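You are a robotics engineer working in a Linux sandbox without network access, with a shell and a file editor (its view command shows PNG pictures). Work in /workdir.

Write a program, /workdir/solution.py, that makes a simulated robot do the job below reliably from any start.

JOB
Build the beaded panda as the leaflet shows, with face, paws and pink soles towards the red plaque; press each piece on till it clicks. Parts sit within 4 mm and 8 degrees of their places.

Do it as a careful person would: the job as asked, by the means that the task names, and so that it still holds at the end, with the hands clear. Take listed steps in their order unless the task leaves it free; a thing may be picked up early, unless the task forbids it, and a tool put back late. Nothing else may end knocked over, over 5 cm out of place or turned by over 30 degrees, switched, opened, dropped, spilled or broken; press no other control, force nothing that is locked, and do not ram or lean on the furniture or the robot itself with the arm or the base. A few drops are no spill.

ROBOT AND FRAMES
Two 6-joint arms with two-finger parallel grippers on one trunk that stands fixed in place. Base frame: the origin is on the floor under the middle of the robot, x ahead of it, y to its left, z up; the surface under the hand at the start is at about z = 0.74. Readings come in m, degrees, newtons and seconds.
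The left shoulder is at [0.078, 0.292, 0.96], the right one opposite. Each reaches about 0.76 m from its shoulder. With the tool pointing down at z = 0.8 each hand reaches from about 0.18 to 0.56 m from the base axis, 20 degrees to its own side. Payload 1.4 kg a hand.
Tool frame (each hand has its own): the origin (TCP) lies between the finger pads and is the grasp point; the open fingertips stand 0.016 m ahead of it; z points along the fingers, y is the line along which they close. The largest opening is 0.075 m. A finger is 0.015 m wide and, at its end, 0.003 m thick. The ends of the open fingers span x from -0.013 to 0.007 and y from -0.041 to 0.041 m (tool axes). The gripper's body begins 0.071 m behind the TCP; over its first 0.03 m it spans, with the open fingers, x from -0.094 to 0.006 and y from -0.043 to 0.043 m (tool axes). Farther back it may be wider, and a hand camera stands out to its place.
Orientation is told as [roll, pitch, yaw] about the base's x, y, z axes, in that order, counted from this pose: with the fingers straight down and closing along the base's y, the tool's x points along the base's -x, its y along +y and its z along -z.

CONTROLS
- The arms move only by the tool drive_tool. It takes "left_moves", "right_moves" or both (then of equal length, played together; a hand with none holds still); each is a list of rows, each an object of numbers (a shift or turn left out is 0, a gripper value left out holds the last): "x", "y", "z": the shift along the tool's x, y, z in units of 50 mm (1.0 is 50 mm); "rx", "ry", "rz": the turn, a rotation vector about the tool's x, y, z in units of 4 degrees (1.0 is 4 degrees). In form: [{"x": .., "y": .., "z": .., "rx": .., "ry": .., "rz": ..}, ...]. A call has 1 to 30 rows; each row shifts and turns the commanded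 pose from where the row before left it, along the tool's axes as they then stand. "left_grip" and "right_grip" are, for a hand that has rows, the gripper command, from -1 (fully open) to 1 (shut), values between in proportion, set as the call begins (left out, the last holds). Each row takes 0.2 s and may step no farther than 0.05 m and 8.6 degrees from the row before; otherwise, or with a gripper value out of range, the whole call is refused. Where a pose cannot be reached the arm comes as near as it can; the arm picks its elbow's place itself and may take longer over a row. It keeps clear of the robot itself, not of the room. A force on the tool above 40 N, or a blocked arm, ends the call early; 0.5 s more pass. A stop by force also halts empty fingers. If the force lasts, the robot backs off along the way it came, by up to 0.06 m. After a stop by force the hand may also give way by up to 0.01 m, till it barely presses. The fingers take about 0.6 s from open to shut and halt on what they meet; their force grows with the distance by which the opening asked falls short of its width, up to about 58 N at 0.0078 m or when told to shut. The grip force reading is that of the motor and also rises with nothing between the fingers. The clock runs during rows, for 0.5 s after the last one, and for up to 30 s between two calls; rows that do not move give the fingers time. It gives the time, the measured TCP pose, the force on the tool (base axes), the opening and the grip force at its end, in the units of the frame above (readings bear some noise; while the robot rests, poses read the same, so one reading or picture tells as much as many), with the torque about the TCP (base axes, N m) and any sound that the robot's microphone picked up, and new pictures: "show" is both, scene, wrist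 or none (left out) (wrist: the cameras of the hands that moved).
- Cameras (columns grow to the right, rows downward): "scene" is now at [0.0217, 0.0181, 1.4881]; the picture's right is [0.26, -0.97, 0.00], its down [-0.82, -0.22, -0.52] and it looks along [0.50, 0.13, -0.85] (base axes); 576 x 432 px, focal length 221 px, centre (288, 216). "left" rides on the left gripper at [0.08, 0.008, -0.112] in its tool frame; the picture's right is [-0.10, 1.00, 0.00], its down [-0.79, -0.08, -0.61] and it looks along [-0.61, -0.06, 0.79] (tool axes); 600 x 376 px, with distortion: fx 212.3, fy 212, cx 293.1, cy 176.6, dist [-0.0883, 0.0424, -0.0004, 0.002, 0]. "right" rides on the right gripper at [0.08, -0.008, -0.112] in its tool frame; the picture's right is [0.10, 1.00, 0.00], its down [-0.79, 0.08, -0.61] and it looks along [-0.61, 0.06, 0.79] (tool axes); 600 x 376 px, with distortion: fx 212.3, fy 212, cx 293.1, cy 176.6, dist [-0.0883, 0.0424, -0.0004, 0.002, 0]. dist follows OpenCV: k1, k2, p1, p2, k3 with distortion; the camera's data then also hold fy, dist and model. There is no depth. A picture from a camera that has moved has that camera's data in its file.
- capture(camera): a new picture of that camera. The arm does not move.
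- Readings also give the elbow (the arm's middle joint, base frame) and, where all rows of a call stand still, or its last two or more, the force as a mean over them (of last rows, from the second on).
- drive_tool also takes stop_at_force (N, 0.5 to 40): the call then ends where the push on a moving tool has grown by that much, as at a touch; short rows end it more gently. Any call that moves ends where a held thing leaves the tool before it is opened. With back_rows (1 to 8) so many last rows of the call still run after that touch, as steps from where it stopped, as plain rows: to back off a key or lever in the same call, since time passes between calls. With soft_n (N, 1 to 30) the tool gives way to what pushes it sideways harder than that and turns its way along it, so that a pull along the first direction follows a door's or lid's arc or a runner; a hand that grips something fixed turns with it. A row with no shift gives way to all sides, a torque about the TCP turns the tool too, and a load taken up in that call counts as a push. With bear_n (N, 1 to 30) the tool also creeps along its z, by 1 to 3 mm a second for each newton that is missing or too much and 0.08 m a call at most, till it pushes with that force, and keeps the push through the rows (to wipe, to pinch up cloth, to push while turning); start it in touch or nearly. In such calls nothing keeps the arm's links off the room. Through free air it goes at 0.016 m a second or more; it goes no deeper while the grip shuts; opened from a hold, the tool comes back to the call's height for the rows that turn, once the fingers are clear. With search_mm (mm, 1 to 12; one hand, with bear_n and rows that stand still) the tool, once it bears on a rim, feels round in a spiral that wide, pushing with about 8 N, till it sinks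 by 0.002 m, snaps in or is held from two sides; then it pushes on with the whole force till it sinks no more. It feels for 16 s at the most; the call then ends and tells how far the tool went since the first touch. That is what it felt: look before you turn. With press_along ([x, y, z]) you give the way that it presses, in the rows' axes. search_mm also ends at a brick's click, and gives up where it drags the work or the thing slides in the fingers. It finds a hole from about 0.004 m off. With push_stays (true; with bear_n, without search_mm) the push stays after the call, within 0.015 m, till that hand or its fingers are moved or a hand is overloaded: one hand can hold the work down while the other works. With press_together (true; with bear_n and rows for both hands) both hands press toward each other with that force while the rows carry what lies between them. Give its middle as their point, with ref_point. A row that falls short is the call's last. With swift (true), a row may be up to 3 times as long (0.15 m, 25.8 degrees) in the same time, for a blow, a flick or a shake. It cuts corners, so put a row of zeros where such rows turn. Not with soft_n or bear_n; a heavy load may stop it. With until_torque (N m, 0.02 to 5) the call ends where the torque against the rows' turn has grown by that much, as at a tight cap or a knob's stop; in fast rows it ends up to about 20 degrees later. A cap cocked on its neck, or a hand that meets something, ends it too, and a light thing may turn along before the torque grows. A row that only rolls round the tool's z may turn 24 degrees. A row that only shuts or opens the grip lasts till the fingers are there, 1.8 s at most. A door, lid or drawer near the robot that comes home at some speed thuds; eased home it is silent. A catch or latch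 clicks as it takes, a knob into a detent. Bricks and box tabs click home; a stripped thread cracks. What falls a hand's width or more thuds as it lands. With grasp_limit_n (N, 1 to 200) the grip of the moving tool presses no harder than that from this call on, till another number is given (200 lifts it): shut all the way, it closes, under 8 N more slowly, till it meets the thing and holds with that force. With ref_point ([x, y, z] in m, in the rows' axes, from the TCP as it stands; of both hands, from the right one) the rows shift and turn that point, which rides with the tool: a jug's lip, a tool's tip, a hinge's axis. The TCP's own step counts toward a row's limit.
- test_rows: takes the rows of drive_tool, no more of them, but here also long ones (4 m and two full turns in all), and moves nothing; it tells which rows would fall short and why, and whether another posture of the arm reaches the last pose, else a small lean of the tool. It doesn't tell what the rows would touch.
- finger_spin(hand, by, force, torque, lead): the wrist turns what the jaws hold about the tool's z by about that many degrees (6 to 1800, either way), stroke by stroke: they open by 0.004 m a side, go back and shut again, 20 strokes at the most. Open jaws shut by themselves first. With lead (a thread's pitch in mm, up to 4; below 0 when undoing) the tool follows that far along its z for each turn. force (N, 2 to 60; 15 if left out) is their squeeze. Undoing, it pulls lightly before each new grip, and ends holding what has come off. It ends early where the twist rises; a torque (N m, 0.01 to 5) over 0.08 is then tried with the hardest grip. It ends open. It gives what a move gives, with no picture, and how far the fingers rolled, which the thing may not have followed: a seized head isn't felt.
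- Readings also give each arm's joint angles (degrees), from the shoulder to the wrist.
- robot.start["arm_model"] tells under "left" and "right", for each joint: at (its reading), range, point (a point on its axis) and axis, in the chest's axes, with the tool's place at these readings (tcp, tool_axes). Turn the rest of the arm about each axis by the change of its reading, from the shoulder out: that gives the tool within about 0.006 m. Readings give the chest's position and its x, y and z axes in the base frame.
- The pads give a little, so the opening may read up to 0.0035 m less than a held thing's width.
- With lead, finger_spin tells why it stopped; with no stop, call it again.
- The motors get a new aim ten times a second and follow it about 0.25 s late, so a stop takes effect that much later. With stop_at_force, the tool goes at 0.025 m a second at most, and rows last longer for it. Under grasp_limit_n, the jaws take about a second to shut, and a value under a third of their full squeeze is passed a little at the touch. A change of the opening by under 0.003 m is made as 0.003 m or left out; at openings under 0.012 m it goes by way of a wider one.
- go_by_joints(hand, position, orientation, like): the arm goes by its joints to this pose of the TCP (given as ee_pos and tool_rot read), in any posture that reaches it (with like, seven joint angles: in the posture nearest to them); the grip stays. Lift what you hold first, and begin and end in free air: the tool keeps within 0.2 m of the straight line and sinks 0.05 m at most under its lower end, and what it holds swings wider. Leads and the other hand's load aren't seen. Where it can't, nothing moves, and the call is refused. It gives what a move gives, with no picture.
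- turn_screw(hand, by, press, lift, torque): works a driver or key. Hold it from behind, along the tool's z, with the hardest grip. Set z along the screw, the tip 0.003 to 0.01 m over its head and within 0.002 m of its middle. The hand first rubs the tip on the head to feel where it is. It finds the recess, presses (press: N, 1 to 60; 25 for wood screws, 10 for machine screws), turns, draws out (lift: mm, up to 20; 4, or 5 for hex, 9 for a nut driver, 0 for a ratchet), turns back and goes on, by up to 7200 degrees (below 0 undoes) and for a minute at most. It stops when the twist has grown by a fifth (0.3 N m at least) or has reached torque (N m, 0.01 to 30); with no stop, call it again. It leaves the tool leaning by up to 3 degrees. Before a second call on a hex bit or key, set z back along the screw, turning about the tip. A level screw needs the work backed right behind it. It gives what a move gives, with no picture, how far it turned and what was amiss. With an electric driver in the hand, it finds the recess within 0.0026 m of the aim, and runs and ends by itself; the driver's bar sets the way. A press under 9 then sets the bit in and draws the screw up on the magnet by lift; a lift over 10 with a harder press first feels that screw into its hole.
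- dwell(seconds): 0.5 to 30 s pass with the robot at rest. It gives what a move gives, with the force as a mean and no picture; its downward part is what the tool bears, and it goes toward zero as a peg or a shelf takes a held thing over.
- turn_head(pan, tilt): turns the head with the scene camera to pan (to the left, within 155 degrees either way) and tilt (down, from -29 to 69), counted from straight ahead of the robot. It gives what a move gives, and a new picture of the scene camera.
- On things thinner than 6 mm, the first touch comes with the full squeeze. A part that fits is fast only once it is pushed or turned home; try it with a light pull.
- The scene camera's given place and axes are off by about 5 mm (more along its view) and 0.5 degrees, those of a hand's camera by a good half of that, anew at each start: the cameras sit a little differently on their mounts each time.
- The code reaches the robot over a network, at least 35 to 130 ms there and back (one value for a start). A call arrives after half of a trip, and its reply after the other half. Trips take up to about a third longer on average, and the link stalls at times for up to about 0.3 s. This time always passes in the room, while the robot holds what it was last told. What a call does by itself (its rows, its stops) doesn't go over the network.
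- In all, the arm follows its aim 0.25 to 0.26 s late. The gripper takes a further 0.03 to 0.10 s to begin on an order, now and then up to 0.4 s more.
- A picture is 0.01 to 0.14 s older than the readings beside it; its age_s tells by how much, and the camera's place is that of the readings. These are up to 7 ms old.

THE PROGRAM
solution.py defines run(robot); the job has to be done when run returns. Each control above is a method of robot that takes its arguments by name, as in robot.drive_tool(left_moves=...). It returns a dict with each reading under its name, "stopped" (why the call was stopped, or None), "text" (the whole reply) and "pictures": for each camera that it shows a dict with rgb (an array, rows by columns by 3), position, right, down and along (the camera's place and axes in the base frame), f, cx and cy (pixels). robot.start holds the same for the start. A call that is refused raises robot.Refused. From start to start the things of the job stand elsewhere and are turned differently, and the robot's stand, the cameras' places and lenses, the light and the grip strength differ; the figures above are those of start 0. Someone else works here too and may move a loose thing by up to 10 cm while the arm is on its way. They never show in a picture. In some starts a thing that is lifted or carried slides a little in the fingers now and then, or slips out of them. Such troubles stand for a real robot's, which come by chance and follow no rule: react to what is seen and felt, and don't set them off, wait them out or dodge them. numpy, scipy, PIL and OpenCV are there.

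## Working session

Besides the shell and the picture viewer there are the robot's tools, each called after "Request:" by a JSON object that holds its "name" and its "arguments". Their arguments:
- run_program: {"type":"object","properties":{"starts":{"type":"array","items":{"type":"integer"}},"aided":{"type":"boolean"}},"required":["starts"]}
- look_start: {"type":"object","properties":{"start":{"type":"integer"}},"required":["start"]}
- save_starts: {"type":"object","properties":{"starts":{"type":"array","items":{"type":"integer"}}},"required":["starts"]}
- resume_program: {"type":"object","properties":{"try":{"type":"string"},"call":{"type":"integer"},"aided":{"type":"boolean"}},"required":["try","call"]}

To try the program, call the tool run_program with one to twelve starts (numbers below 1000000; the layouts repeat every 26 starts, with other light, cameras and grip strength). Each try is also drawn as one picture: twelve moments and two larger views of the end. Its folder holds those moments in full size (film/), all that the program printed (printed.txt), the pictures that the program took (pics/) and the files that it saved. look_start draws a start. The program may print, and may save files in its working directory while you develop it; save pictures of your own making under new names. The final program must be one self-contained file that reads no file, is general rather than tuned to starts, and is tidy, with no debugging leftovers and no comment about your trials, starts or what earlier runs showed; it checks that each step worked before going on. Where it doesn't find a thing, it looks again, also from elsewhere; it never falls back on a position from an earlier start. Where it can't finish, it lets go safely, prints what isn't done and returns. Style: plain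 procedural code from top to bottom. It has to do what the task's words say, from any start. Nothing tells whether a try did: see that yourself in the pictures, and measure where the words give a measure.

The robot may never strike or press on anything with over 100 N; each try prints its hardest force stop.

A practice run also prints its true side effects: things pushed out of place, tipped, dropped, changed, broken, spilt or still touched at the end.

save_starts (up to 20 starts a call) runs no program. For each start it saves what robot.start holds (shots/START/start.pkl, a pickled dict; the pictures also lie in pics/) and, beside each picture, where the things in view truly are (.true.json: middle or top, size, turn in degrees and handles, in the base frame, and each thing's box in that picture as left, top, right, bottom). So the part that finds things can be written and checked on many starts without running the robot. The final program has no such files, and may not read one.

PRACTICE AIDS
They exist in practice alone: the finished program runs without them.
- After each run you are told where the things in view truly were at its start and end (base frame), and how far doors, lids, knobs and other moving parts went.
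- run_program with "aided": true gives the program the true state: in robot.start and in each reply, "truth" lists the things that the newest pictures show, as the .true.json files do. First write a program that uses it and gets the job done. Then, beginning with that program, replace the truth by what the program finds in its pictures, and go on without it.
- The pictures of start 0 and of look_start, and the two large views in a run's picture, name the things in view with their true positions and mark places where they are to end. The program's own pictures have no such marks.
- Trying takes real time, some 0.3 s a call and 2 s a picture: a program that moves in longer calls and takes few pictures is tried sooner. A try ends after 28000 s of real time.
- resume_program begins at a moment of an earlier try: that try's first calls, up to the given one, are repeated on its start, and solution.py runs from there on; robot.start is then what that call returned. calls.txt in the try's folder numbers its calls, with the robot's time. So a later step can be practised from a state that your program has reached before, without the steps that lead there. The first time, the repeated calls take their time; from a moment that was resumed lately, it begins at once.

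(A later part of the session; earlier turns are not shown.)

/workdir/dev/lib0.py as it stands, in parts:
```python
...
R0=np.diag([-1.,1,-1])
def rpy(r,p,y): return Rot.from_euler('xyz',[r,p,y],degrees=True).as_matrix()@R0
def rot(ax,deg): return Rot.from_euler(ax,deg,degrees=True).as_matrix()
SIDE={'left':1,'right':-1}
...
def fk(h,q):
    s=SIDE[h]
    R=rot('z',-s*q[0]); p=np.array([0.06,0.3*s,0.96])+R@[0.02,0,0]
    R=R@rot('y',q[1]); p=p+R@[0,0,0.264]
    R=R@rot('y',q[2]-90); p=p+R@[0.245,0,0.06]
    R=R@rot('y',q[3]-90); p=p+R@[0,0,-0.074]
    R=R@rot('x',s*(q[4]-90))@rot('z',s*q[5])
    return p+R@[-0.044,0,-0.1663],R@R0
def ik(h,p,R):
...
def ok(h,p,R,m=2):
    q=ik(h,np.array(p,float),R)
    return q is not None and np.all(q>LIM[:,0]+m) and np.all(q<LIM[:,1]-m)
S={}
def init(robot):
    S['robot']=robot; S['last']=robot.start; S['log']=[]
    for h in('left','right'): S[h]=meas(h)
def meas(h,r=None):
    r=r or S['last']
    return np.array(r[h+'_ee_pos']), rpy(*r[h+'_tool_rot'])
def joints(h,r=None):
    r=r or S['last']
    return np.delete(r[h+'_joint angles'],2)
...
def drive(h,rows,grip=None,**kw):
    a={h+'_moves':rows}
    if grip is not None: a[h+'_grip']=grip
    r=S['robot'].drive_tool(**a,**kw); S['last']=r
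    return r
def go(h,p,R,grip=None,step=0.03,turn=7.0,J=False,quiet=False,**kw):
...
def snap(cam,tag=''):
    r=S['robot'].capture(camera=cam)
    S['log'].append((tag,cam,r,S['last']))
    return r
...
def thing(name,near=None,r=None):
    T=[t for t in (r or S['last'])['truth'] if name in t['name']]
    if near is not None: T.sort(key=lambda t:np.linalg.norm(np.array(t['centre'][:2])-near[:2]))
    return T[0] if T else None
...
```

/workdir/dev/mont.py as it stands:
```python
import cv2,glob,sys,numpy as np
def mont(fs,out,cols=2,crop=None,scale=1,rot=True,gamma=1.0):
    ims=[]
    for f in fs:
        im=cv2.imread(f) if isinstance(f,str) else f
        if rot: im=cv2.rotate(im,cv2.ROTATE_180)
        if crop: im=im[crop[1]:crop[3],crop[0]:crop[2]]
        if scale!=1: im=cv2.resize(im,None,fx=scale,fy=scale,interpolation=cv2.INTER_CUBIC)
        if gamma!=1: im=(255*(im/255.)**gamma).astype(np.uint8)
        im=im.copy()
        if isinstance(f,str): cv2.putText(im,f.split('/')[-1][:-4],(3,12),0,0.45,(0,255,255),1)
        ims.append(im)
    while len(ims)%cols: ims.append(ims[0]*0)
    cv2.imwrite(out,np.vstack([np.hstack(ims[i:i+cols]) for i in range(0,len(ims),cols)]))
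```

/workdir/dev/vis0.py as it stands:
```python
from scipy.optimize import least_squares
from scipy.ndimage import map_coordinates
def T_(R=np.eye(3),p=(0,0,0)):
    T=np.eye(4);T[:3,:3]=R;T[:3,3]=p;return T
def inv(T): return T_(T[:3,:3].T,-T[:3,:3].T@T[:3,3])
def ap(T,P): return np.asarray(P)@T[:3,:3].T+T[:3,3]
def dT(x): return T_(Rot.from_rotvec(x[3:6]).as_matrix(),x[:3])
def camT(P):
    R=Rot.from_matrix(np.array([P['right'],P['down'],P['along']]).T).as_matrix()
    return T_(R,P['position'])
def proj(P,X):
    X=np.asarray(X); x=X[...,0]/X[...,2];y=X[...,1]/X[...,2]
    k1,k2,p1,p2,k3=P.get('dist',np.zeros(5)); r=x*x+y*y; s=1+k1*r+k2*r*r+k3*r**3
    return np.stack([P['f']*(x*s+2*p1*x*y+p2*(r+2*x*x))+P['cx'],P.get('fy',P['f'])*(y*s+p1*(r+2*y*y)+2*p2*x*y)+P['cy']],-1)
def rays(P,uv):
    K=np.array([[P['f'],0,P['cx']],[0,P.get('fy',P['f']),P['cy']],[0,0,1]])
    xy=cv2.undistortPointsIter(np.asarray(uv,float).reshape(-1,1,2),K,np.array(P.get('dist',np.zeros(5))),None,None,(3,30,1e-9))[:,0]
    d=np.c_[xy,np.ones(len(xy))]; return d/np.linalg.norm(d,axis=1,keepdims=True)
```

```bash
cd /workdir; D=$(ls -d runs/*|tail -1); cat $D/out.txt
```

```text
move     mm [-2.4  0.4  1.7] dq [ 0.1  -0.36  0.19  0.43  0.35  0.27]
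dwell    mm [-2.4  0.7  1.9] dq [ 0.07 -0.37  0.16  0.47  0.34  0.23]
dwell    mm [-2.4  0.7  1.9] dq [ 0.07 -0.37  0.16  0.47  0.34  0.23]
dwell    mm [-2.3  0.6  1.9] dq [ 0.08 -0.33  0.09  0.5   0.34  0.24]
[  79.18    7.97 -111.34]
[  79.22    7.97 -111.25]
[  79.22    7.97 -111.25]
down     mm [0.  0.4 4.1] dq [ 0.05 -0.19 -0.56  0.5   0.36  0.25]
down     mm [-0.1 -0.1  2.7] dq [ 0.12 -0.13 -0.37  0.34  0.4   0.31]
down     mm [-0.4  0.6  1.5] dq [ 0.06 -0.05 -0.27  0.36  0.41  0.23]
down     mm [-0.2  0.1  1.9] dq [ 0.11  0.05 -0.54  0.53  0.39  0.19]
down     mm [0.1 0.3 2.9] dq [ 0.07  0.01 -0.68  0.61  0.36  0.16]
down     mm [-0.1  0.8  2.1] dq [ 0.03  0.02 -0.53  0.55  0.39  0.21]
down     mm [-0.2  0.7  2.6] dq [ 0.04 -0.01 -0.59  0.65  0.36  0.12]
dwell    mm [-0.2  0.7  2.6] dq [ 0.04 -0.01 -0.59  0.65  0.36  0.12]
up       mm [-0.2  0.5 -0.6] dq [ 0.06  0.1  -0.06  0.11  0.39  0.14]
up       mm [0.1 0.3 1.4] dq [ 0.07  0.02 -0.35  0.28  0.36  0.16]
down     mm [-0.1  0.9  2.4] dq [ 0.01  0.1  -0.73  0.68  0.39  0.2 ]
down     mm [-0.7  0.9  0.9] dq [ 0.03 -0.04 -0.18  0.36  0.37  0.11]
down     mm [-0.5  0.3 -0.1] dq [-0.01 -0.05  0.09  0.06  0.05  0.07]
down     mm [-0.9  0.4 -0.5] dq [-0.01 -0.06  0.18  0.07  0.1   0.17]
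down     mm [-0.7  0.4  0.4] dq [-0.02 -0.11  0.08  0.12  0.08  0.17]
down     mm [-0.2  0.3  1.8] dq [-0.02 -0.06 -0.31  0.36  0.07  0.17]
down     mm [-0.6 -0.1  0.7] dq [ 0.04 -0.04 -0.1   0.24  0.06  0.12]
dwell    mm [-0.6 -0.1  0.7] dq [ 0.04 -0.04 -0.1   0.24  0.06  0.12]
up       mm [-0.5  0.8 -1.4] dq [-0.07 -0.12  0.5  -0.29  0.06  0.12]
up       mm [-0.7  0.4  0.2] dq [-0.03 -0.26  0.4  -0.15  0.03  0.07]
sync     mm [0.54 0.52 2.3 ] dq [-0.06 -0.34  0.15 -0.22  0.06  0.06]
sync     mm [0.35 1.26 3.98] dq [-0.18 -0.49  0.03 -0.04 -0.1  -0.04]
sync     mm [-1.94 -0.07 -0.16] dq [ 0.05 -0.07  0.09  0.38  0.06  0.2 ]
back     mm [ 0.6  1.  -3.4] dq [-0.18  0.3   0.22 -0.29 -0.16  0.01]
dither   mm [0.1 0.6 0. ] dq [ 0.    0.1  -0.19  0.16  0.21 -0.  ]
dither   mm [-0.06 -0.39  1.27] dq [ 0.08 -0.15 -0.01  0.01  0.09 -0.11]
dither   mm [-0.25 -0.33  0.23] dq [ 0.05  0.03 -0.11  0.13  0.05  0.06]
dither   mm [-0.19  0.38 -0.15] dq [-0.06 -0.12  0.25 -0.14 -0.05  0.09]
dither   mm [ 0.55 -0.46  0.66] dq [ 0.05  0.34 -0.74  0.45  0.04  0.09]
[ 0.1 -1.5 -2.3] [-0.3 -0.4 -1.5] [-0.4 -0.4 -0.6] [0.5 0.7 2.4]
[ 0.1  1.2 -2.1] [ 0.2 -0.7 -0.1] [ 0.2 -0.2  0.7] [ 0.2 -0.2  0.6]
[ 1.3  0.4 -1.5] [-0.2  0.2 -1.3] [ 0.1  1.6 -0.5] [-0.6 -1.1  0.7]
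[0.4 1.  1.4] [ 0.1 -0.2  1.3] [-0.2  0.2  0.1] [-0.2  0.1  0. ]
[ 1.5  0.8 -2. ] [ 0.5 -0.1  0.9] [-0.  -0.2  0.2] [-0.  -0.2  0.2]
[ 1.9  0.1 -0.7] [-0.9  0.4 -1.4] [-0.4  0.   2. ] [-0.1  0.   1.6]
```

```bash
cd /workdir/dev; python3 -c "
from mont import *
import pickle
L=pickle.load(open('../runs/009_start3/log.pkl','rb'))
ims=[r['pictures'][c]['rgb'][:,:,::-1] for t,c,r,l in L if t=='pl']
o=[]
for i in (1,5,26,30):
    im=ims[i][:230,150:450]
    f=cv2.GaussianBlur(im.astype(np.float32),(0,0),0.7)+4
    w=np.log(f[...,0]*f[...,2]/f[...,1]**2)
    o+=[im,cv2.applyColorMap(np.clip((w+1)*200,0,255).astype(np.uint8),cv2.COLORMAP_JET)]
mont(o,'/tmp/m.png',cols=4,scale=1.4)
g=[r['pictures'][c]['rgb'][:,:,::-1] for t,c,r,l in L if t=='grip']
mont([cv2.rotate(x,cv2.ROTATE_90_CLOCKWISE) for x in g],'/tmp/m2.png',cols=5,gamma=0.6,rot=False,crop=(90,0,376,420))
"
```

```text
(no output)
```

View /tmp/m.png

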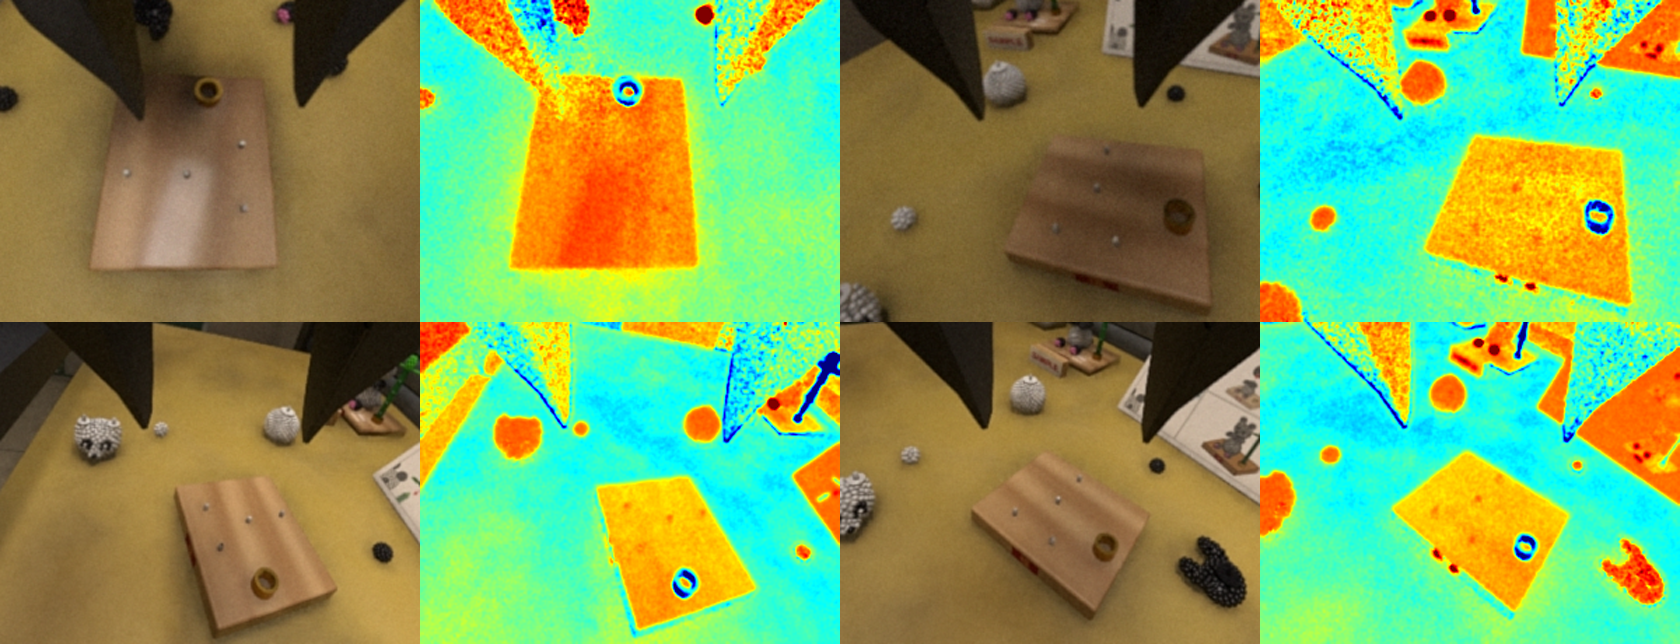

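View /tmp/m2.png

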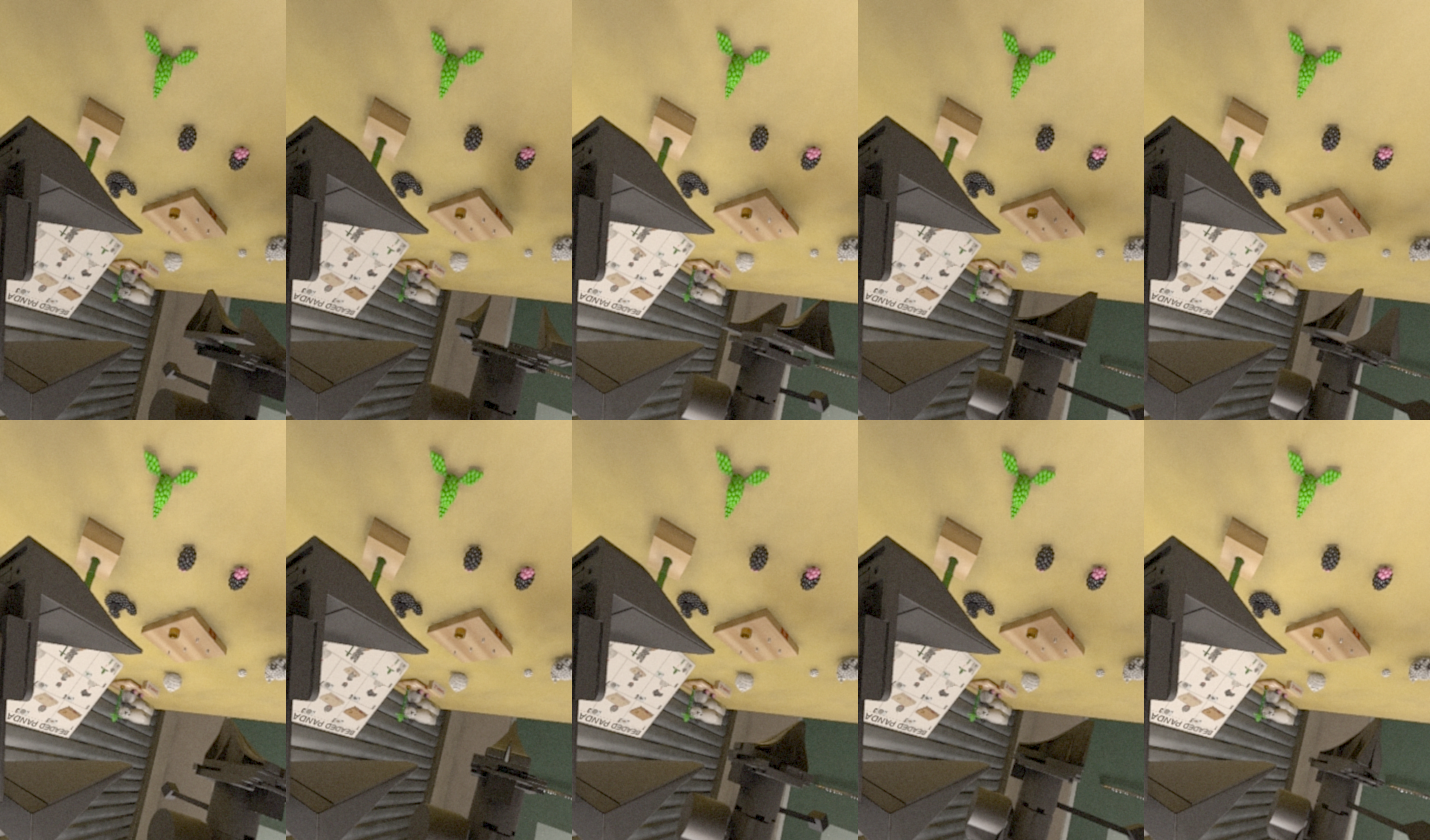

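```bash
cd /workdir; cat > dev/pl0.py <<'EOF'
from scipy.ndimage import gaussian_filter1d
HALF=np.array([0.07,0.06]); HT=0.022; RND=0.002
def plinth_outline(C,r=None):
    r=RND if r is None else r
    a,b=HALF-r
    cs=np.array([[-a,-b],[a,-b],[a,b],[-a,b]]); ns=np.array([[0,-1],[1,0],[0,1],[-1,0]])
    seen=[(C[:2]-cs[i])@ns[i]>r for i in range(4)]
    P=[];Tn=[];K=[]
    for i in range(4):
        p,q=cs[i],cs[(i+1)%4]
        for t in np.linspace(0.03,0.97,28):
            P.append([*(p+(q-p)*t),r if seen[i] else HT-r]);Tn.append([*(q-p),0]);K.append(int(seen[i]))
        if seen[i]!=seen[i-1]:
            for z in (0.008,0.012,0.016): P.append([*p,z]);Tn.append([0,0,1]);K.append(2)
    P=np.array(P);Tn=np.array(Tn,float);Tn/=np.linalg.norm(Tn,axis=1,keepdims=True)
    m=np.cross(Tn,P-C);m/=np.linalg.norm(m,axis=1,keepdims=True)
    m*=np.sign(((P-[0,0,HT/2])*m).sum(1))[:,None]
    return P+r*m,Tn,m,np.array(K)
def sample(img,uv):
    return cv2.remap(img,uv[...,0].astype(np.float32),uv[...,1].astype(np.float32),cv2.INTER_CUBIC,borderMode=cv2.BORDER_REPLICATE)
def woodiness(c):
    c=np.maximum(c,0)+6
    return np.log(c[...,0]*c[...,2]/c[...,1]**2)
def edge_points(P,T,W):
    img=P['rgb'].astype(np.float32)
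    X,Tn,m,K=plinth_outline(inv(T)[:3,3])
    uv=proj(P,ap(T,X)); t=proj(P,ap(T,X+Tn*1e-4))-uv; t/=np.linalg.norm(t,axis=1,keepdims=True)
    n=t[:,::-1]*[1,-1]; n*=np.sign(((proj(P,ap(T,X+m*1e-4))-uv)*n).sum(1))[:,None]
    s=np.arange(-W-4,W+4.1,0.5)
    prof=np.mean([sample(img,uv[:,None]+n[:,None]*s[None,:,None]+t[:,None]*k) for k in (-2,-1,0,1,2)],0)
    w=gaussian_filter1d(woodiness(prof),2,axis=1,order=1)*-2
    lum=np.log(prof.clip(0).sum(2)+15); l=gaussian_filter1d(lum,2,axis=1,order=1)*2
    sc=np.where(K[:,None]==0,w,np.where(K[:,None]==1,l+0.5*w,0.7*l+w))
    i=8+np.argmax(sc[:,8:-8],1); j=np.arange(len(i))
    ins=np.mean([prof[j,i-k] for k in (4,5,6,7)],0); out=np.mean([prof[j,i+k] for k in (4,5,6,7)],0)
    d=out-ins
    g=gaussian_filter1d((prof*d[:,None]).sum(2),1.6,axis=1,order=1)
    loc=np.array([g[j,i+k] for k in range(-3,4)]).T; k=np.clip(np.argmax(loc,1),1,5)
    a,b,c=loc[j,k-1],loc[j,k],loc[j,k+1]
    off=s[i]+0.5*(k-3+np.clip(0.5*(a-c)/np.minimum(a-2*b+c,-1e-6),-1,1))
    rg=lambda c:np.log((c[:,0].clip(0)+3)/(c[:,1].clip(0)+3)); gb=lambda c:np.log((c[:,1].clip(0)+3)/(c[:,2].clip(0)+3))
    good=(sc[j,i]>0.035)&(rg(ins)>rg(out)+0.06)&(ins[:,0]>35)&(out[:,0]>45)&(gb(out)>0.25)&(rg(out)>0.03)&(ap(T,X)[:,2]>0.03)
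    good&=(uv[:,0]>8)&(uv[:,0]<img.shape[1]-8)&(uv[:,1]>8)&(uv[:,1]<img.shape[0]-8)
    return X[good],(uv+n*off[:,None])[good],n[good],K[good]
def fit_plinth(P,T,Ws=(20,10,5,3,2)):
    for W in Ws:
        X,uv,n,K=edge_points(P,T,W)
        if len(X)<12: return None
        c=T[:3,3]
        mk=lambda x:T_(p=c)@dT(x)@T_(p=-c)@T
        f=lambda x:np.r_[((proj(P,ap(mk(x),X))-uv)*n).sum(1),x[:3]/0.02,x[3:]/0.05]
        s=least_squares(f,np.zeros(6),loss='cauchy',f_scale=max(W/6,0.4),x_scale=[.001]*3+[.01]*3); T=mk(s.x)
    return T,X,uv,n,K,s.fun[:-6]
EOF
cat > /tmp/t.py <<'EOF'
for f in ('lib0','vis0','pl0','mont'): exec(open(f'dev/{f}.py').read())
L=pickle.load(open('runs/009_start3/log.pkl','rb'))
Tp=T_(rot('z',-76),[0.406,0.110,0.74]); o=[];D=[]
for t,c,r,l in L:
    if t!='pl': continue
    P=r['pictures'][c]; T0=inv(camT(P))@Tp
    f=fit_plinth(P,T0)
    if f is None: print('none'); continue
    T,X,uv,n,K,e=f
    E=Tp@inv(T)@inv(camT(P)); p=meas(c,l)[0]
    D.append((c,P,l,T,X,uv,n,K))
    if len(D)%4==0: print(c,len(X),'%.2f'%(1.48*np.median(abs(e))),np.round((ap(E,p)-p)*1e3,1),np.round(Rot.from_matrix(E[:3,:3]).as_rotvec(degrees=True),2),np.round(joints(c,l)))
    im=cv2.resize(P['rgb'][:,:,::-1],None,fx=2,fy=2,interpolation=cv2.INTER_CUBIC)
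    for u,ee in zip(uv,e): cv2.circle(im,tuple(np.round(u*2+.5).astype(int)),1,(0,255,0) if abs(ee)<0.7 else (0,0,255),-1)
    cc=np.clip(np.round(proj(P,T[:3,3])*2).astype(int),170,[1030,580]); o.append(im[cc[1]-170:cc[1]+170,cc[0]-170:cc[0]+170])
mont(o[::4],'/tmp/m.png',cols=4); pickle.dump(D,open('/tmp/D.pkl','wb'))
EOF
python3 /tmp/t.py
```

```text
left 63 0.44 [ 8.6 16.3  4.4] [ 4.26  4.95 -2.79] [ 31.  40.  84.  58. 100.  11.]
left 79 0.45 [24.4 -6.2 18.3] [ 9.28  9.22 -0.36] [ 51.  14.  94.  66. 117.  90.]
left 78 0.43 [  7.7  15.7 -10.1] [ 4.52  3.7  -2.73] [ 32.  16. 119.  22.  88. -16.]
left 92 0.45 [ 2.5 11.8 -9.7] [ 4.47  3.13 -2.25] [ 25.   5. 120.  32.  83. -27.]
left 36 0.40 [5.  1.9 4.2] [ 9.2   1.72 -1.64] [ 37.  46.  61.  75.  92. -33.]
left 49 0.25 [ 2.  12.4 -0.5] [ 2.06  3.98 -3.07] [16. 51. 67. 66. 77. 39.]
right 92 0.26 [-3.   2.8 13.9] [-1.81 -0.46 -1.58] [ 31.  24.  82.  59.  69. -62.]
right 90 0.31 [-4.8  2.1  1.2] [ 1.96 -1.4  -1.25] [59. 51. 46. 68. 97.  1.]
right 107 0.33 [-8.1  3.2 -0.3] [ 1.16 -2.36 -1.22] [46. 17. 94. 45. 86. -8.]
right 96 0.34 [-2.   3.3 -1.8] [ 1.8  -2.89 -0.77] [ 60.  47.  53.  65. 109.  66.]
right 108 0.39 [-11.8   1.8   3.1] [-0.1  -3.31 -1.94] [ 44.  53.  43.  73.  77. -63.]
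right 101 0.43 [-1.1  4.9  4.2] [ 1.73 -1.17 -0.67] [ 64.  35.  73.  61. 116.  63.]
```

View /tmp/m.png

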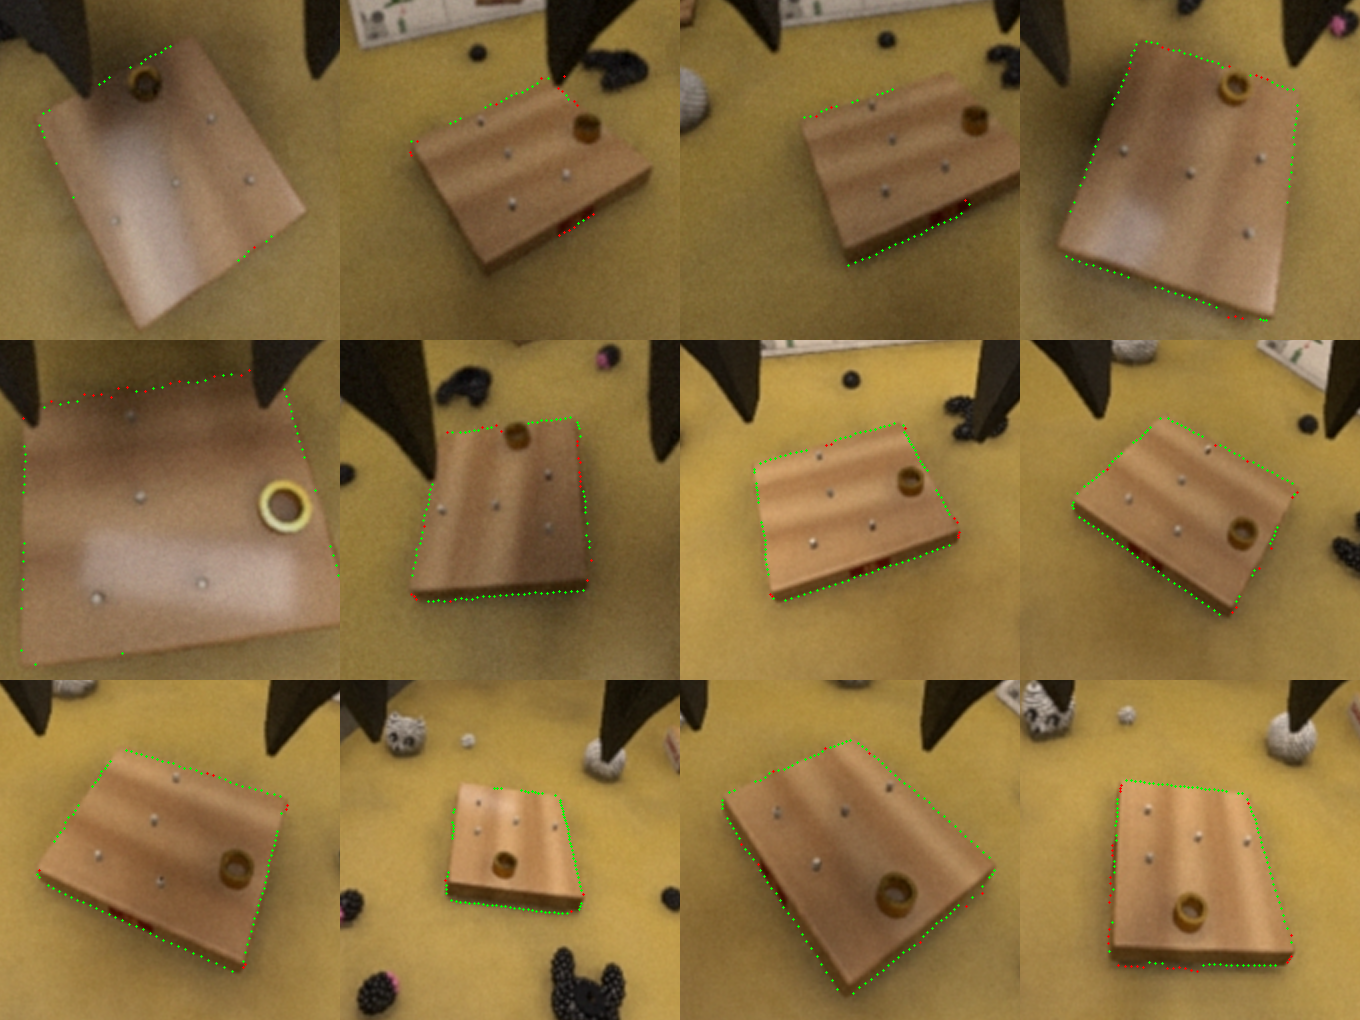

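```bash
cd /workdir; cat > /tmp/t.py <<'EOF'
for f in ('lib0','vis0','pl0','mont'): exec(open(f'dev/{f}.py').read())
np.set_printoptions(precision=2)
L=pickle.load(open('runs/009_start3/log.pkl','rb'))
Tp=T_(rot('z',-76),[0.406,0.110,0.74])
def grav(h,q):
    a=np.radians([q[1],q[1]+q[2]-90,q[1]+q[2]+q[3]-180])
    p,R=fk(h,q); az=rot('z',-SIDE[h]*q[0]); zt=az.T@R[:,2]
    w=0.15*zt[0]*0.9; f=0.25*np.cos(a[1]-0.24)*1.6+w; u=0.264*np.sin(a[0])*3.0+f
    return np.array([0,u,f,w,0.1*zt[1]*0.9,0])*9.8
for h in ('left','right'):
    V=[(r['pictures'][c],ik(c,*meas(c,l))) for t,c,r,l in L if t=='pl' and c==h]
    Tm=np.mean([inv(T_(*fk(h,q)[::-1]))@camT(P) for P,q in V],0); Tm[:3,:3]=Rot.from_matrix(Tm[:3,:3]).as_matrix()
    V=[(P,ik(h,*(lambda T:(T[:3,3],T[:3,:3]))(camT(P)@inv(Tm)))) for P,q in V]
    def cam(x,q): return T_(*fk(h,q+x[:6]+x[12:18]*grav(h,q))[::-1])@Tm@dT(np.r_[x[6:9]/1e3,np.radians(x[9:12])])
    x=np.zeros(18)
    sig=np.r_[[2]*6,[2]*3,[.3]*3,[.2]*6]
    for W in (30,20,12,8,5,4,3):
        E=[edge_points(P,inv(cam(x,q))@Tp,W) for P,q in V]
        f=lambda x:np.r_[np.concatenate([((proj(P,ap(inv(cam(x,q))@Tp,X))-uv)*n).sum(1)*np.where(K==0,1,0.3) for (P,q),(X,uv,n,K) in zip(V,E)]),x/sig]
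        s=least_squares(f,x,loss='cauchy',f_scale=max(W/6,.5),max_nfev=12); x=s.x
    print(h,x[:6],x[6:12],x[12:],len(s.fun),1.48*np.median(abs(s.fun)))
    o=[];R_=[]
    for (P,q),(X,uv,n,K) in zip(V,E):
        T0=inv(cam(x,q))@Tp; e0=((proj(P,ap(T0,X))-uv)*n).sum(1)
        T,X,uv,n,K,e=fit_plinth(P,T0,(3,2))
        D=inv(T0)@T
        R_.append(np.r_[D[:3,3]*1e3,Rot.from_matrix(D[:3,:3]).as_rotvec(degrees=True)])
        if len(o)<8: print(len(X),R_[-1],'%.2f %.2f'%(1.48*np.median(abs(e0)),1.48*np.median(abs(e))))
        im=cv2.resize(P['rgb'][:,:,::-1],None,fx=3,fy=3,interpolation=cv2.INTER_CUBIC)
        for u in proj(P,ap(T0,plinth_outline(inv(T0)[:3,3])[0])): cv2.circle(im,tuple(np.round(u*3+1).astype(int)),1,(255,0,0),-1)
        for u in proj(P,ap(T0,[[-.012,.002,.027],[-.012,.044,.027],[-.034,-.038,.027],[.01,-.038,.027],[.05,-.013,.034]])): cv2.circle(im,tuple(np.round(u*3+1).astype(int)),1,(0,0,255),-1)
        cc=np.clip(np.round(proj(P,T0[:3,3])*3).astype(int),240,[1560,880]); o.append(im[cc[1]-240:cc[1]+240,cc[0]-240:cc[0]+240])
    print(np.mean(R_,0),np.std(R_,0))
    mont(o[:6],f'/tmp/m_{h}.png',cols=3)
EOF
time python3 /tmp/t.py
```

```text
left [-1.27  6.88 -2.15  5.67  1.59 -2.63] [-1.04 -0.75  1.59  0.07 -0.02  1.03] [ 0.   -0.48 -0.61  0.19  2.05  0.  ] 1843 0.8196503111409562
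25 [ 0.94 -2.06 -2.97  0.93 -0.08 -0.1 ] 0.84 0.29
42 [ 2.6  -0.8  -3.73 -0.25 -8.86 -0.63] 2.17 0.64
107 [-1.14  2.41 -2.12  0.28  0.64  0.83] 2.05 0.33
59 [-0.27 -1.9  -2.16  2.09 -0.07  0.58] 1.98 0.46
99 [-2.18 -0.73 -0.37 -0.7   1.98  0.98] 1.26 0.47
106 [ 0.85  1.07 -1.64  0.36 -0.03  0.32] 0.86 0.48
63 [-2.17 -1.52 -0.05 -2.37 -1.95 -1.15] 1.74 0.49
91 [ 3.2   1.41  0.22 -0.67 -0.27  0.72] 1.93 0.35
[ 0.06 -0.21 -0.15  0.39 -0.93  0.48] [1.93 1.31 1.89 1.22 2.21 0.55]
right [ 0.3  -2.41  0.92 -1.74  0.74  2.11] [ 5.39 -0.21 -0.3  -0.2  -0.04 -0.87] [-0.    0.13  0.18 -0.06  0.3   0.  ] 2377 0.4900118529882802
103 [ 1.14  2.33 -1.91 -0.28 -1.3  -0.79] 1.01 0.21
98 [ 2.83 -1.59  3.56 -1.33 -0.81 -0.45] 0.59 0.47
109 [ 0.83 -1.28  2.88 -0.73  0.03  0.  ] 0.60 0.31
89 [-4.51  1.42 -5.13  1.62  1.75  0.14] 0.64 0.26
95 [ 1.27 -1.36  1.62 -1.43 -1.51 -0.41] 0.41 0.37
93 [ 1.76 -1.62  1.76 -1.4  -0.66 -0.44] 0.64 0.28
96 [ 1.44 -2.59  2.65 -1.29 -0.55 -0.1 ] 0.68 0.35
90 [ 0.01 -0.38  0.08 -0.17 -1.07 -0.18] 0.42 0.32
[ 0.11 -0.37  0.28 -0.59  0.27 -0.18] [1.64 1.33 2.37 0.87 1.32 0.38]
real	0m12.028s
user	0m20.510s
sys	0m0.204s
```

View /tmp/m_left.png

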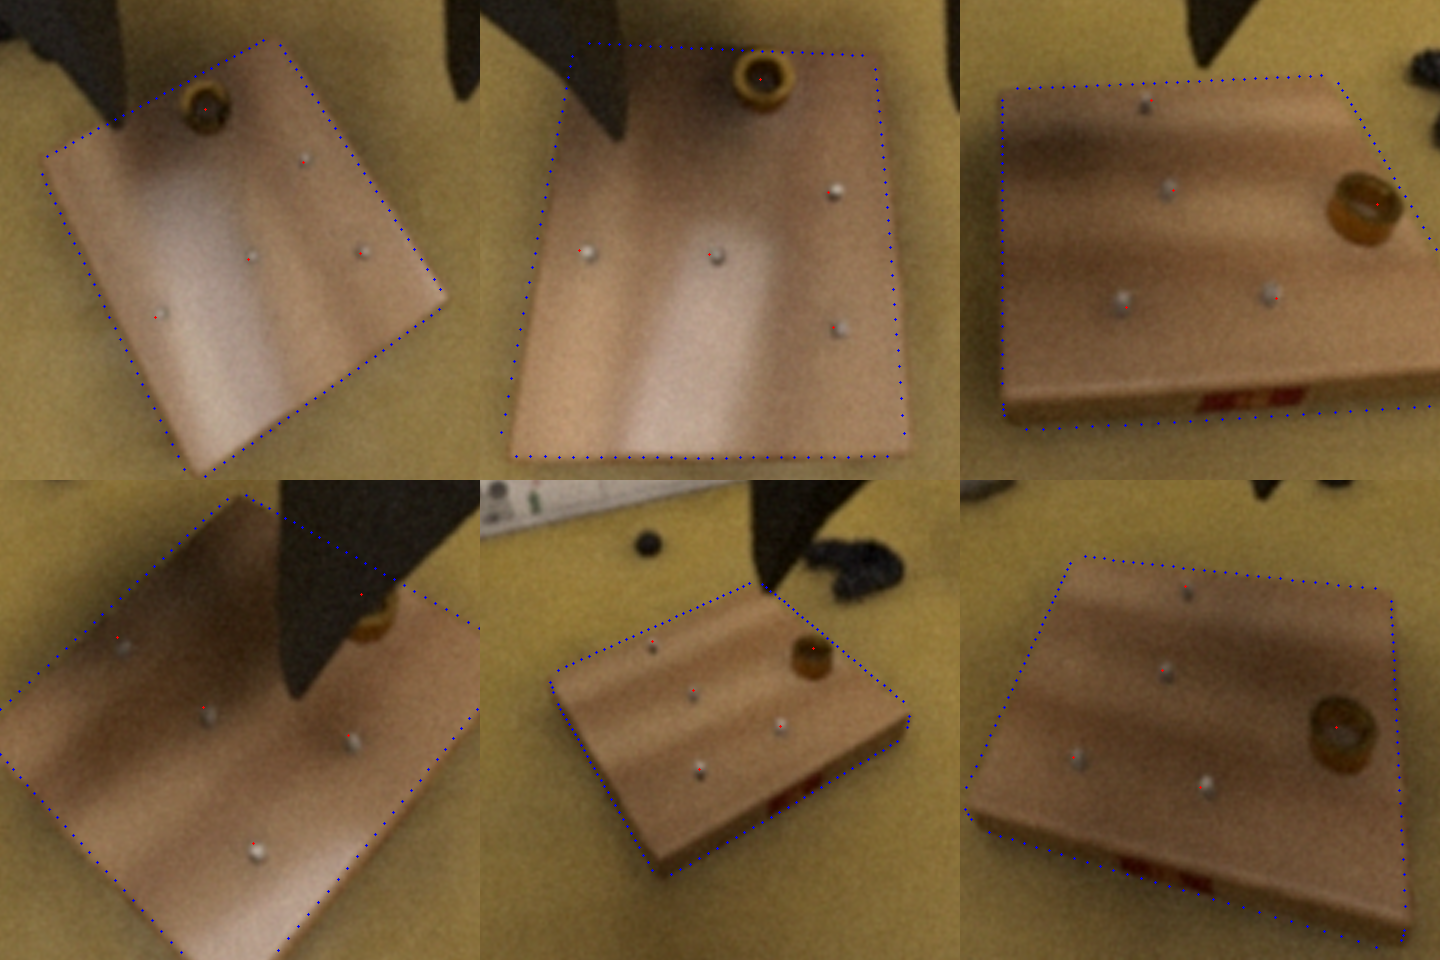

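```bash
cd /workdir; cat > /tmp/e1.py <<'EOF'
def run(robot):
    init(robot)
    rng=np.random.default_rng(1); J=[]
    for h,name in (('left','head'),('right','yoke')):
        o='right' if h=='left' else 'left'
        go(o,[0.2,0.55*SIDE[o],1.0],rpy(0,0,60*SIDE[o]),quiet=True,J=True)
        t=thing(name,None,robot.start); c=np.array(t['centre'])
        az=np.degrees(np.arctan2(c[1]-0.3*SIDE[h],c[0]-.06))
        yaw=(t['yaw']+90-az+90)%180-90+az
        R=rot('z',az)@rot('y',-10 if h=='right' else 0)@rot('z',yaw-az)@R0
        if not go(h,[c[0],c[1],0.88],R,grip=-1,J=True,quiet=True): continue
        go(h,c+[0,0,0.006],R,quiet=True); drive(h,[{}]*3,grip=1); go(h,[c[0],c[1],0.88],R,quiet=True)
        n=0
        while n<70:
            if n%2==0:
                az=rng.uniform(-55,20)*SIDE[h]; r=rng.uniform(0.2,0.55)
                p=np.array([0.06,0.3*SIDE[h],rng.uniform(0.9,0.97)])+rot('z',az)@[r,0,0]
                R=rot('z',az)@rpy(rng.uniform(-15,15),rng.uniform(-35,8),0)@rot('z',rng.uniform(-110,110))
            else:
                p,R=fk(h,ik(h,*S[h])+rng.choice([-1,1],6)*2.0)
            if not ok(h,p,R,3) or p[0]>0.6:
                n+=n%2; continue
            q0=joints(h); r=go(h,p,R,J=True,quiet=True); n+=1
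            t=thing(name,None,snap(h))
            J.append((h,joints(h),meas(h),q0,t,S['log'][-1][2]['pictures'][h]|{'rgb':None}))
        go(h,[0.3,0.4*SIDE[h],0.97],rpy(0,0,0),quiet=True,J=True)
    pickle.dump(J,open('J.pkl','wb'))
EOF
cat dev/lib0.py dev/vis0.py /tmp/e1.py > solution.py
```

```text
(no output)
```

Request:
{"name": "run_program", "arguments": {"starts": [3,7], "aided": true}}

```text
start 3: the program ran to its end; ended at 306 s after 292 calls; force stops 0; side effects: panda head is still touched; picture: runs/012_start3/film.png
truly, at the start (base frame, m): panda plinth middle [0.406, 0.11, 0.757], turned -76.0 degrees; panda body middle [0.497, 0.302, 0.769], turned -43.0 degrees; panda shoulder yoke middle [0.488, -0.019, 0.753], turned 179.0 degrees; panda head middle [0.238, 0.224, 0.765], turned 4.0 degrees; panda ear middle [0.567, 0.1, 0.749], turned 109.0 degrees; panda foot middle [0.297, -0.017, 0.751], turned -22.0 degrees; panda ear middle [0.226, -0.139, 0.749], turned -58.0 degrees; panda foot middle [0.35, -0.068, 0.751], turned 146.0 degrees; panda tail middle [0.311, 0.271, 0.749], turned 78.0 degrees; bamboo stalk middle [0.45, -0.125, 0.808], turned -56.0 degrees; bamboo sprig middle [0.352, -0.154, 0.753], turned -73.0 degrees; stalk holder middle [0.45, -0.125, 0.755], turned -56.0 degrees
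truly, at the end (base frame, m): panda plinth middle [0.406, 0.11, 0.757], turned -76.0 degrees; panda body middle [0.497, 0.302, 0.769], turned -43.0 degrees; panda shoulder yoke middle [0.599, -0.293, 0.753], turned 90.0 degrees; panda head middle [0.214, 0.54, 0.991], turned 150.0 degrees; panda ear middle [0.567, 0.1, 0.749], turned 109.0 degrees; panda foot middle [0.297, -0.017, 0.751], turned -22.0 degrees; panda ear middle [0.226, -0.139, 0.749], turned -58.0 degrees; panda foot middle [0.35, -0.068, 0.751], turned 146.0 degrees; panda tail middle [0.311, 0.271, 0.749], turned 78.0 degrees; bamboo stalk middle [0.45, -0.125, 0.808], turned -56.0 degrees; bamboo sprig middle [0.352, -0.154, 0.753], turned -73.0 degrees; stalk holder middle [0.45, -0.125, 0.755], turned -56.0 degrees
go right [ 0.3556 -0.2661  0.9498] err mm [-1.4 -0.9 -1.6] deg [ 0.2  0.  -0.1] F [-1.0, -0.3, -0.5] stopped in row 5 (right hand): the held thing left the tool; the commanded pose is now the measured one

start 7: the program ran to its end; ended at 296 s after 292 calls; force stops 0; side effects: panda head is still touched; picture: runs/012_start7/film.png
truly, at the start (base frame, m): panda plinth middle [0.509, 0.072, 0.757], turned 86.0 degrees; panda body middle [0.446, 0.226, 0.769], turned -19.0 degrees; panda shoulder yoke middle [0.329, -0.121, 0.753], turned -56.0 degrees; panda head middle [0.3, 0.227, 0.765], turned 95.0 degrees; panda ear middle [0.369, -0.233, 0.749], turned -178.0 degrees; panda foot middle [0.34, 0.095, 0.751], turned 8.0 degrees; panda ear middle [0.293, -0.035, 0.749], turned 32.0 degrees; panda foot middle [0.417, -0.035, 0.751], turned -83.0 degrees; panda tail middle [0.416, 0.142, 0.749], turned -174.0 degrees; bamboo stalk middle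 [0.458, -0.138, 0.808], turned -56.0 degrees; bamboo sprig middle [0.539, -0.108, 0.753], turned -6.0 degrees; stalk holder middle [0.458, -0.138, 0.755], turned -56.0 degrees
truly, at the end (base frame, m): panda plinth middle [0.509, 0.072, 0.757], turned 86.0 degrees; panda body middle [0.446, 0.226, 0.769], turned -19.0 degrees; panda shoulder yoke middle [0.506, -0.371, 0.753], turned -102.0 degrees; panda head middle [0.196, 0.557, 0.992], turned 150.0 degrees; panda ear middle [0.369, -0.233, 0.749], turned -178.0 degrees; panda foot middle [0.34, 0.095, 0.751], turned 8.0 degrees; panda ear middle [0.293, -0.035, 0.749], turned 32.0 degrees; panda foot middle [0.417, -0.035, 0.751], turned -83.0 degrees; panda tail middle [0.416, 0.142, 0.749], turned -174.0 degrees; bamboo stalk middle [0.458, -0.138, 0.808], turned -56.0 degrees; bamboo sprig middle [0.539, -0.108, 0.753], turned -6.0 degrees; stalk holder middle [0.458, -0.138, 0.755], turned -56.0 degrees
go right [ 0.3833 -0.4117  0.921 ] err mm [ 3.5 11.2 -0.8] deg [-0.9 -0.5  3.2] F [1.5, -0.6, 0.9] stopped in row 13 (right hand): the held thing left the tool; the commanded pose is now the measured one
```

```bash
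cd /workdir; cat > /tmp/t.py <<'EOF'
for f in ('lib0','vis0'): exec(open(f'dev/{f}.py').read())
import glob
np.set_printoptions(precision=2)
def grav(h,q):
    a=np.radians([q[1],q[1]+q[2]-90,q[1]+q[2]+q[3]-180])
    p,R=fk(h,q); az=rot('z',-SIDE[h]*q[0]); zt=az.T@R[:,2]
    w=0.15*zt[0]*0.9; f=0.25*np.cos(a[1]-0.24)*1.6+w; u=0.264*np.sin(a[0])*3.0+f
    return np.array([0,u,f,-w,0.1*zt[1]*0.9,0])*9.8
for D in sorted(glob.glob('runs/*'))[-2:]:
  J=pickle.load(open(D+'/J.pkl','rb'))
  for h in ('left','right'):
    V=[j for j in J if j[0]==h and j[4]]
    if len(V)<20: continue
    Q=np.array([(j[1]+ik(h,*j[2]))/2 for j in V]); G=np.array([grav(h,q) for q in Q]); Dn=np.array([np.sign(j[1]-j[3]) for j in V]); C=np.array([j[4]['centre'] for j in V])
    for name,use in (('off',[1,0,0,0,0,0]),('off+sag',[1,1,0,0,0,0]),('off+play',[1,0,1,0,0,0]),('off+base',[1,0,0,1,0,0]),('off+gain',[1,0,0,0,1,0]),('off+sag+play',[1,1,1,0,0,0]),('all',[1,1,1,1,1,0])):
        def f(x):
            y=x[3:].reshape(6,6)*np.array(use)[:,None]; r=[]
            for q,g,d,c in zip(Q,G,Dn,C):
                p,R=fk(h,q+y[0]+y[1]*g+y[2]*d+y[4]*(q-Q.mean(0))/57)
                p=p+R@x[:3]/1e3; b=np.array([.06,.3*SIDE[h],.96]); p=b+ap(dT(np.r_[y[3,:3]/1e3,np.radians(y[3,3:])]),p-b)
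                r.append((p-c)*1e3)
            return np.r_[np.ravel(r),x/20]
        s=least_squares(f,np.zeros(39),max_nfev=8); e=s.fun[:-39].reshape(-1,3)
        y=s.x[3:].reshape(6,6)
        print(D[-6:],h,name,e.std(0),*[y[i] for i in range(6) if use[i]] if name in('off','off+sag+play','all') else '')
EOF
time python3 /tmp/t.py
```

```text
start3 left off [3.17 7.29 4.36] [ 1.55  0.5  -1.01  2.96  4.69 -0.36]
start3 left off+sag [2.72 7.39 3.71]
start3 left off+play [3.1  7.07 4.07]
start3 left off+base [1.78 1.18 2.51]
start3 left off+gain [2.96 2.3  3.5 ]
start3 left off+sag+play [2.61 7.22 3.46] [ 1.13  2.12 -6.33  3.34  4.06 -0.55] [ 0.   -0.11  1.11 -0.15  3.12  0.  ] [-0.42 -0.02  0.12  0.   -0.06  0.08]
start3 left all [1.47 0.82 1.99] [ 0.4  12.4   1.42  2.16  1.2  -0.77] [ 0.   -1.86  0.19 -1.77 -2.26  0.  ] [-0.09  0.04  0.05  0.09 -0.07 -0.54] [23.59  0.02 -3.35  0.13 -0.63 -0.4 ] [ 0.32 11.66 -0.53  4.5   7.44 -0.16]
start3 right off [111.72 138.37  78.9 ] [-10.06  29.21 -17.62 -16.36  17.28   7.55]
start3 right off+sag [103.95 141.98  67.5 ]
start3 right off+play [107.14 133.37  79.34]
start3 right off+base [108.84  86.16  75.08]
start3 right off+gain [87.03 58.48 62.08]
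start3 right off+sag+play [102.98 138.5   68.73] [-12.65  66.03 -44.92  -4.27  16.8    7.51] [ 0.   -2.69  1.05 -4.62  5.34 -0.  ] [-4.18  0.6  -1.49 -1.91  7.13 37.57]
start3 right all [83.35 58.08 60.05] [ -6.04  31.36 -13.23 -23.41  13.91   3.6 ] [  0.    -3.56  -2.28 -20.62   9.75   0.  ] [ 0.16  0.37 -0.73 -1.26  2.38  8.75] [13.34 -1.49 -6.55 -8.38 26.36 -6.11] [-47.8  -24.24 -43.85 -21.73 -11.87   5.63]
start7 left off [0.97 2.9  1.96] [-0.06  0.01  0.62 -1.16 -0.7   0.43]
start7 left off+sag [0.88 2.9  1.38]
start7 left off+play [0.98 2.9  1.88]
start7 left off+base [0.47 0.76 0.49]
start7 left off+gain [1.32 1.17 1.12]
start7 left off+sag+play [0.88 2.89 1.35] [-0.09 -2.21  3.52 -0.65 -0.75  0.44] [-0.    0.15 -0.79 -2.38 -4.48  0.  ] [ 0.02 -0.02 -0.06  0.01  0.01 -0.4 ]
start7 left all [0.39 0.54 0.43] [ 0.05 -0.12  0.48 -2.26  0.58  0.58] [ 0.    0.07 -0.09 -0.32 -1.33 -0.  ] [-0.09 -0.   -0.01 -0.04 -0.01 -0.15] [-9.24 -0.33 -0.52 -0.01 -0.46 -0.04] [-0.03 -0.38 -0.05  0.09  0.96  0.1 ]
start7 right off [ 92.64 129.78  68.93] [-14.71  23.39  -6.54 -12.22  19.52   5.1 ]
start7 right off+sag [ 83.4  134.18  63.62]
start7 right off+play [ 87.01 126.4   69.55]
start7 right off+base [83.93 82.8  66.82]
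start7 right off+gain [54.82 75.85 56.95]
start7 right off+sag+play [ 83.7  129.54  64.08] [-16.46  56.88 -45.73   4.5   23.7    6.12] [ 0.   -2.24  4.43  2.22  4.05  0.  ] [-4.16  0.73 -1.93 -2.73  5.32 42.28]
start7 right all [49.56 75.23 55.57] [ -7.89  29.56  -9.62 -25.74  19.55  -0.42] [  0.    -3.73   1.85 -15.1    8.63   0.  ] [ 0.21  0.41 -0.56 -2.3   1.82  3.75] [ 14.29 -10.05  -7.67  -2.58  19.32  -8.45] [-49.34 -22.21 -44.74 -18.71 -10.87   1.49]
real	0m51.403s
user	0m51.432s
sys	0m0.076s
```

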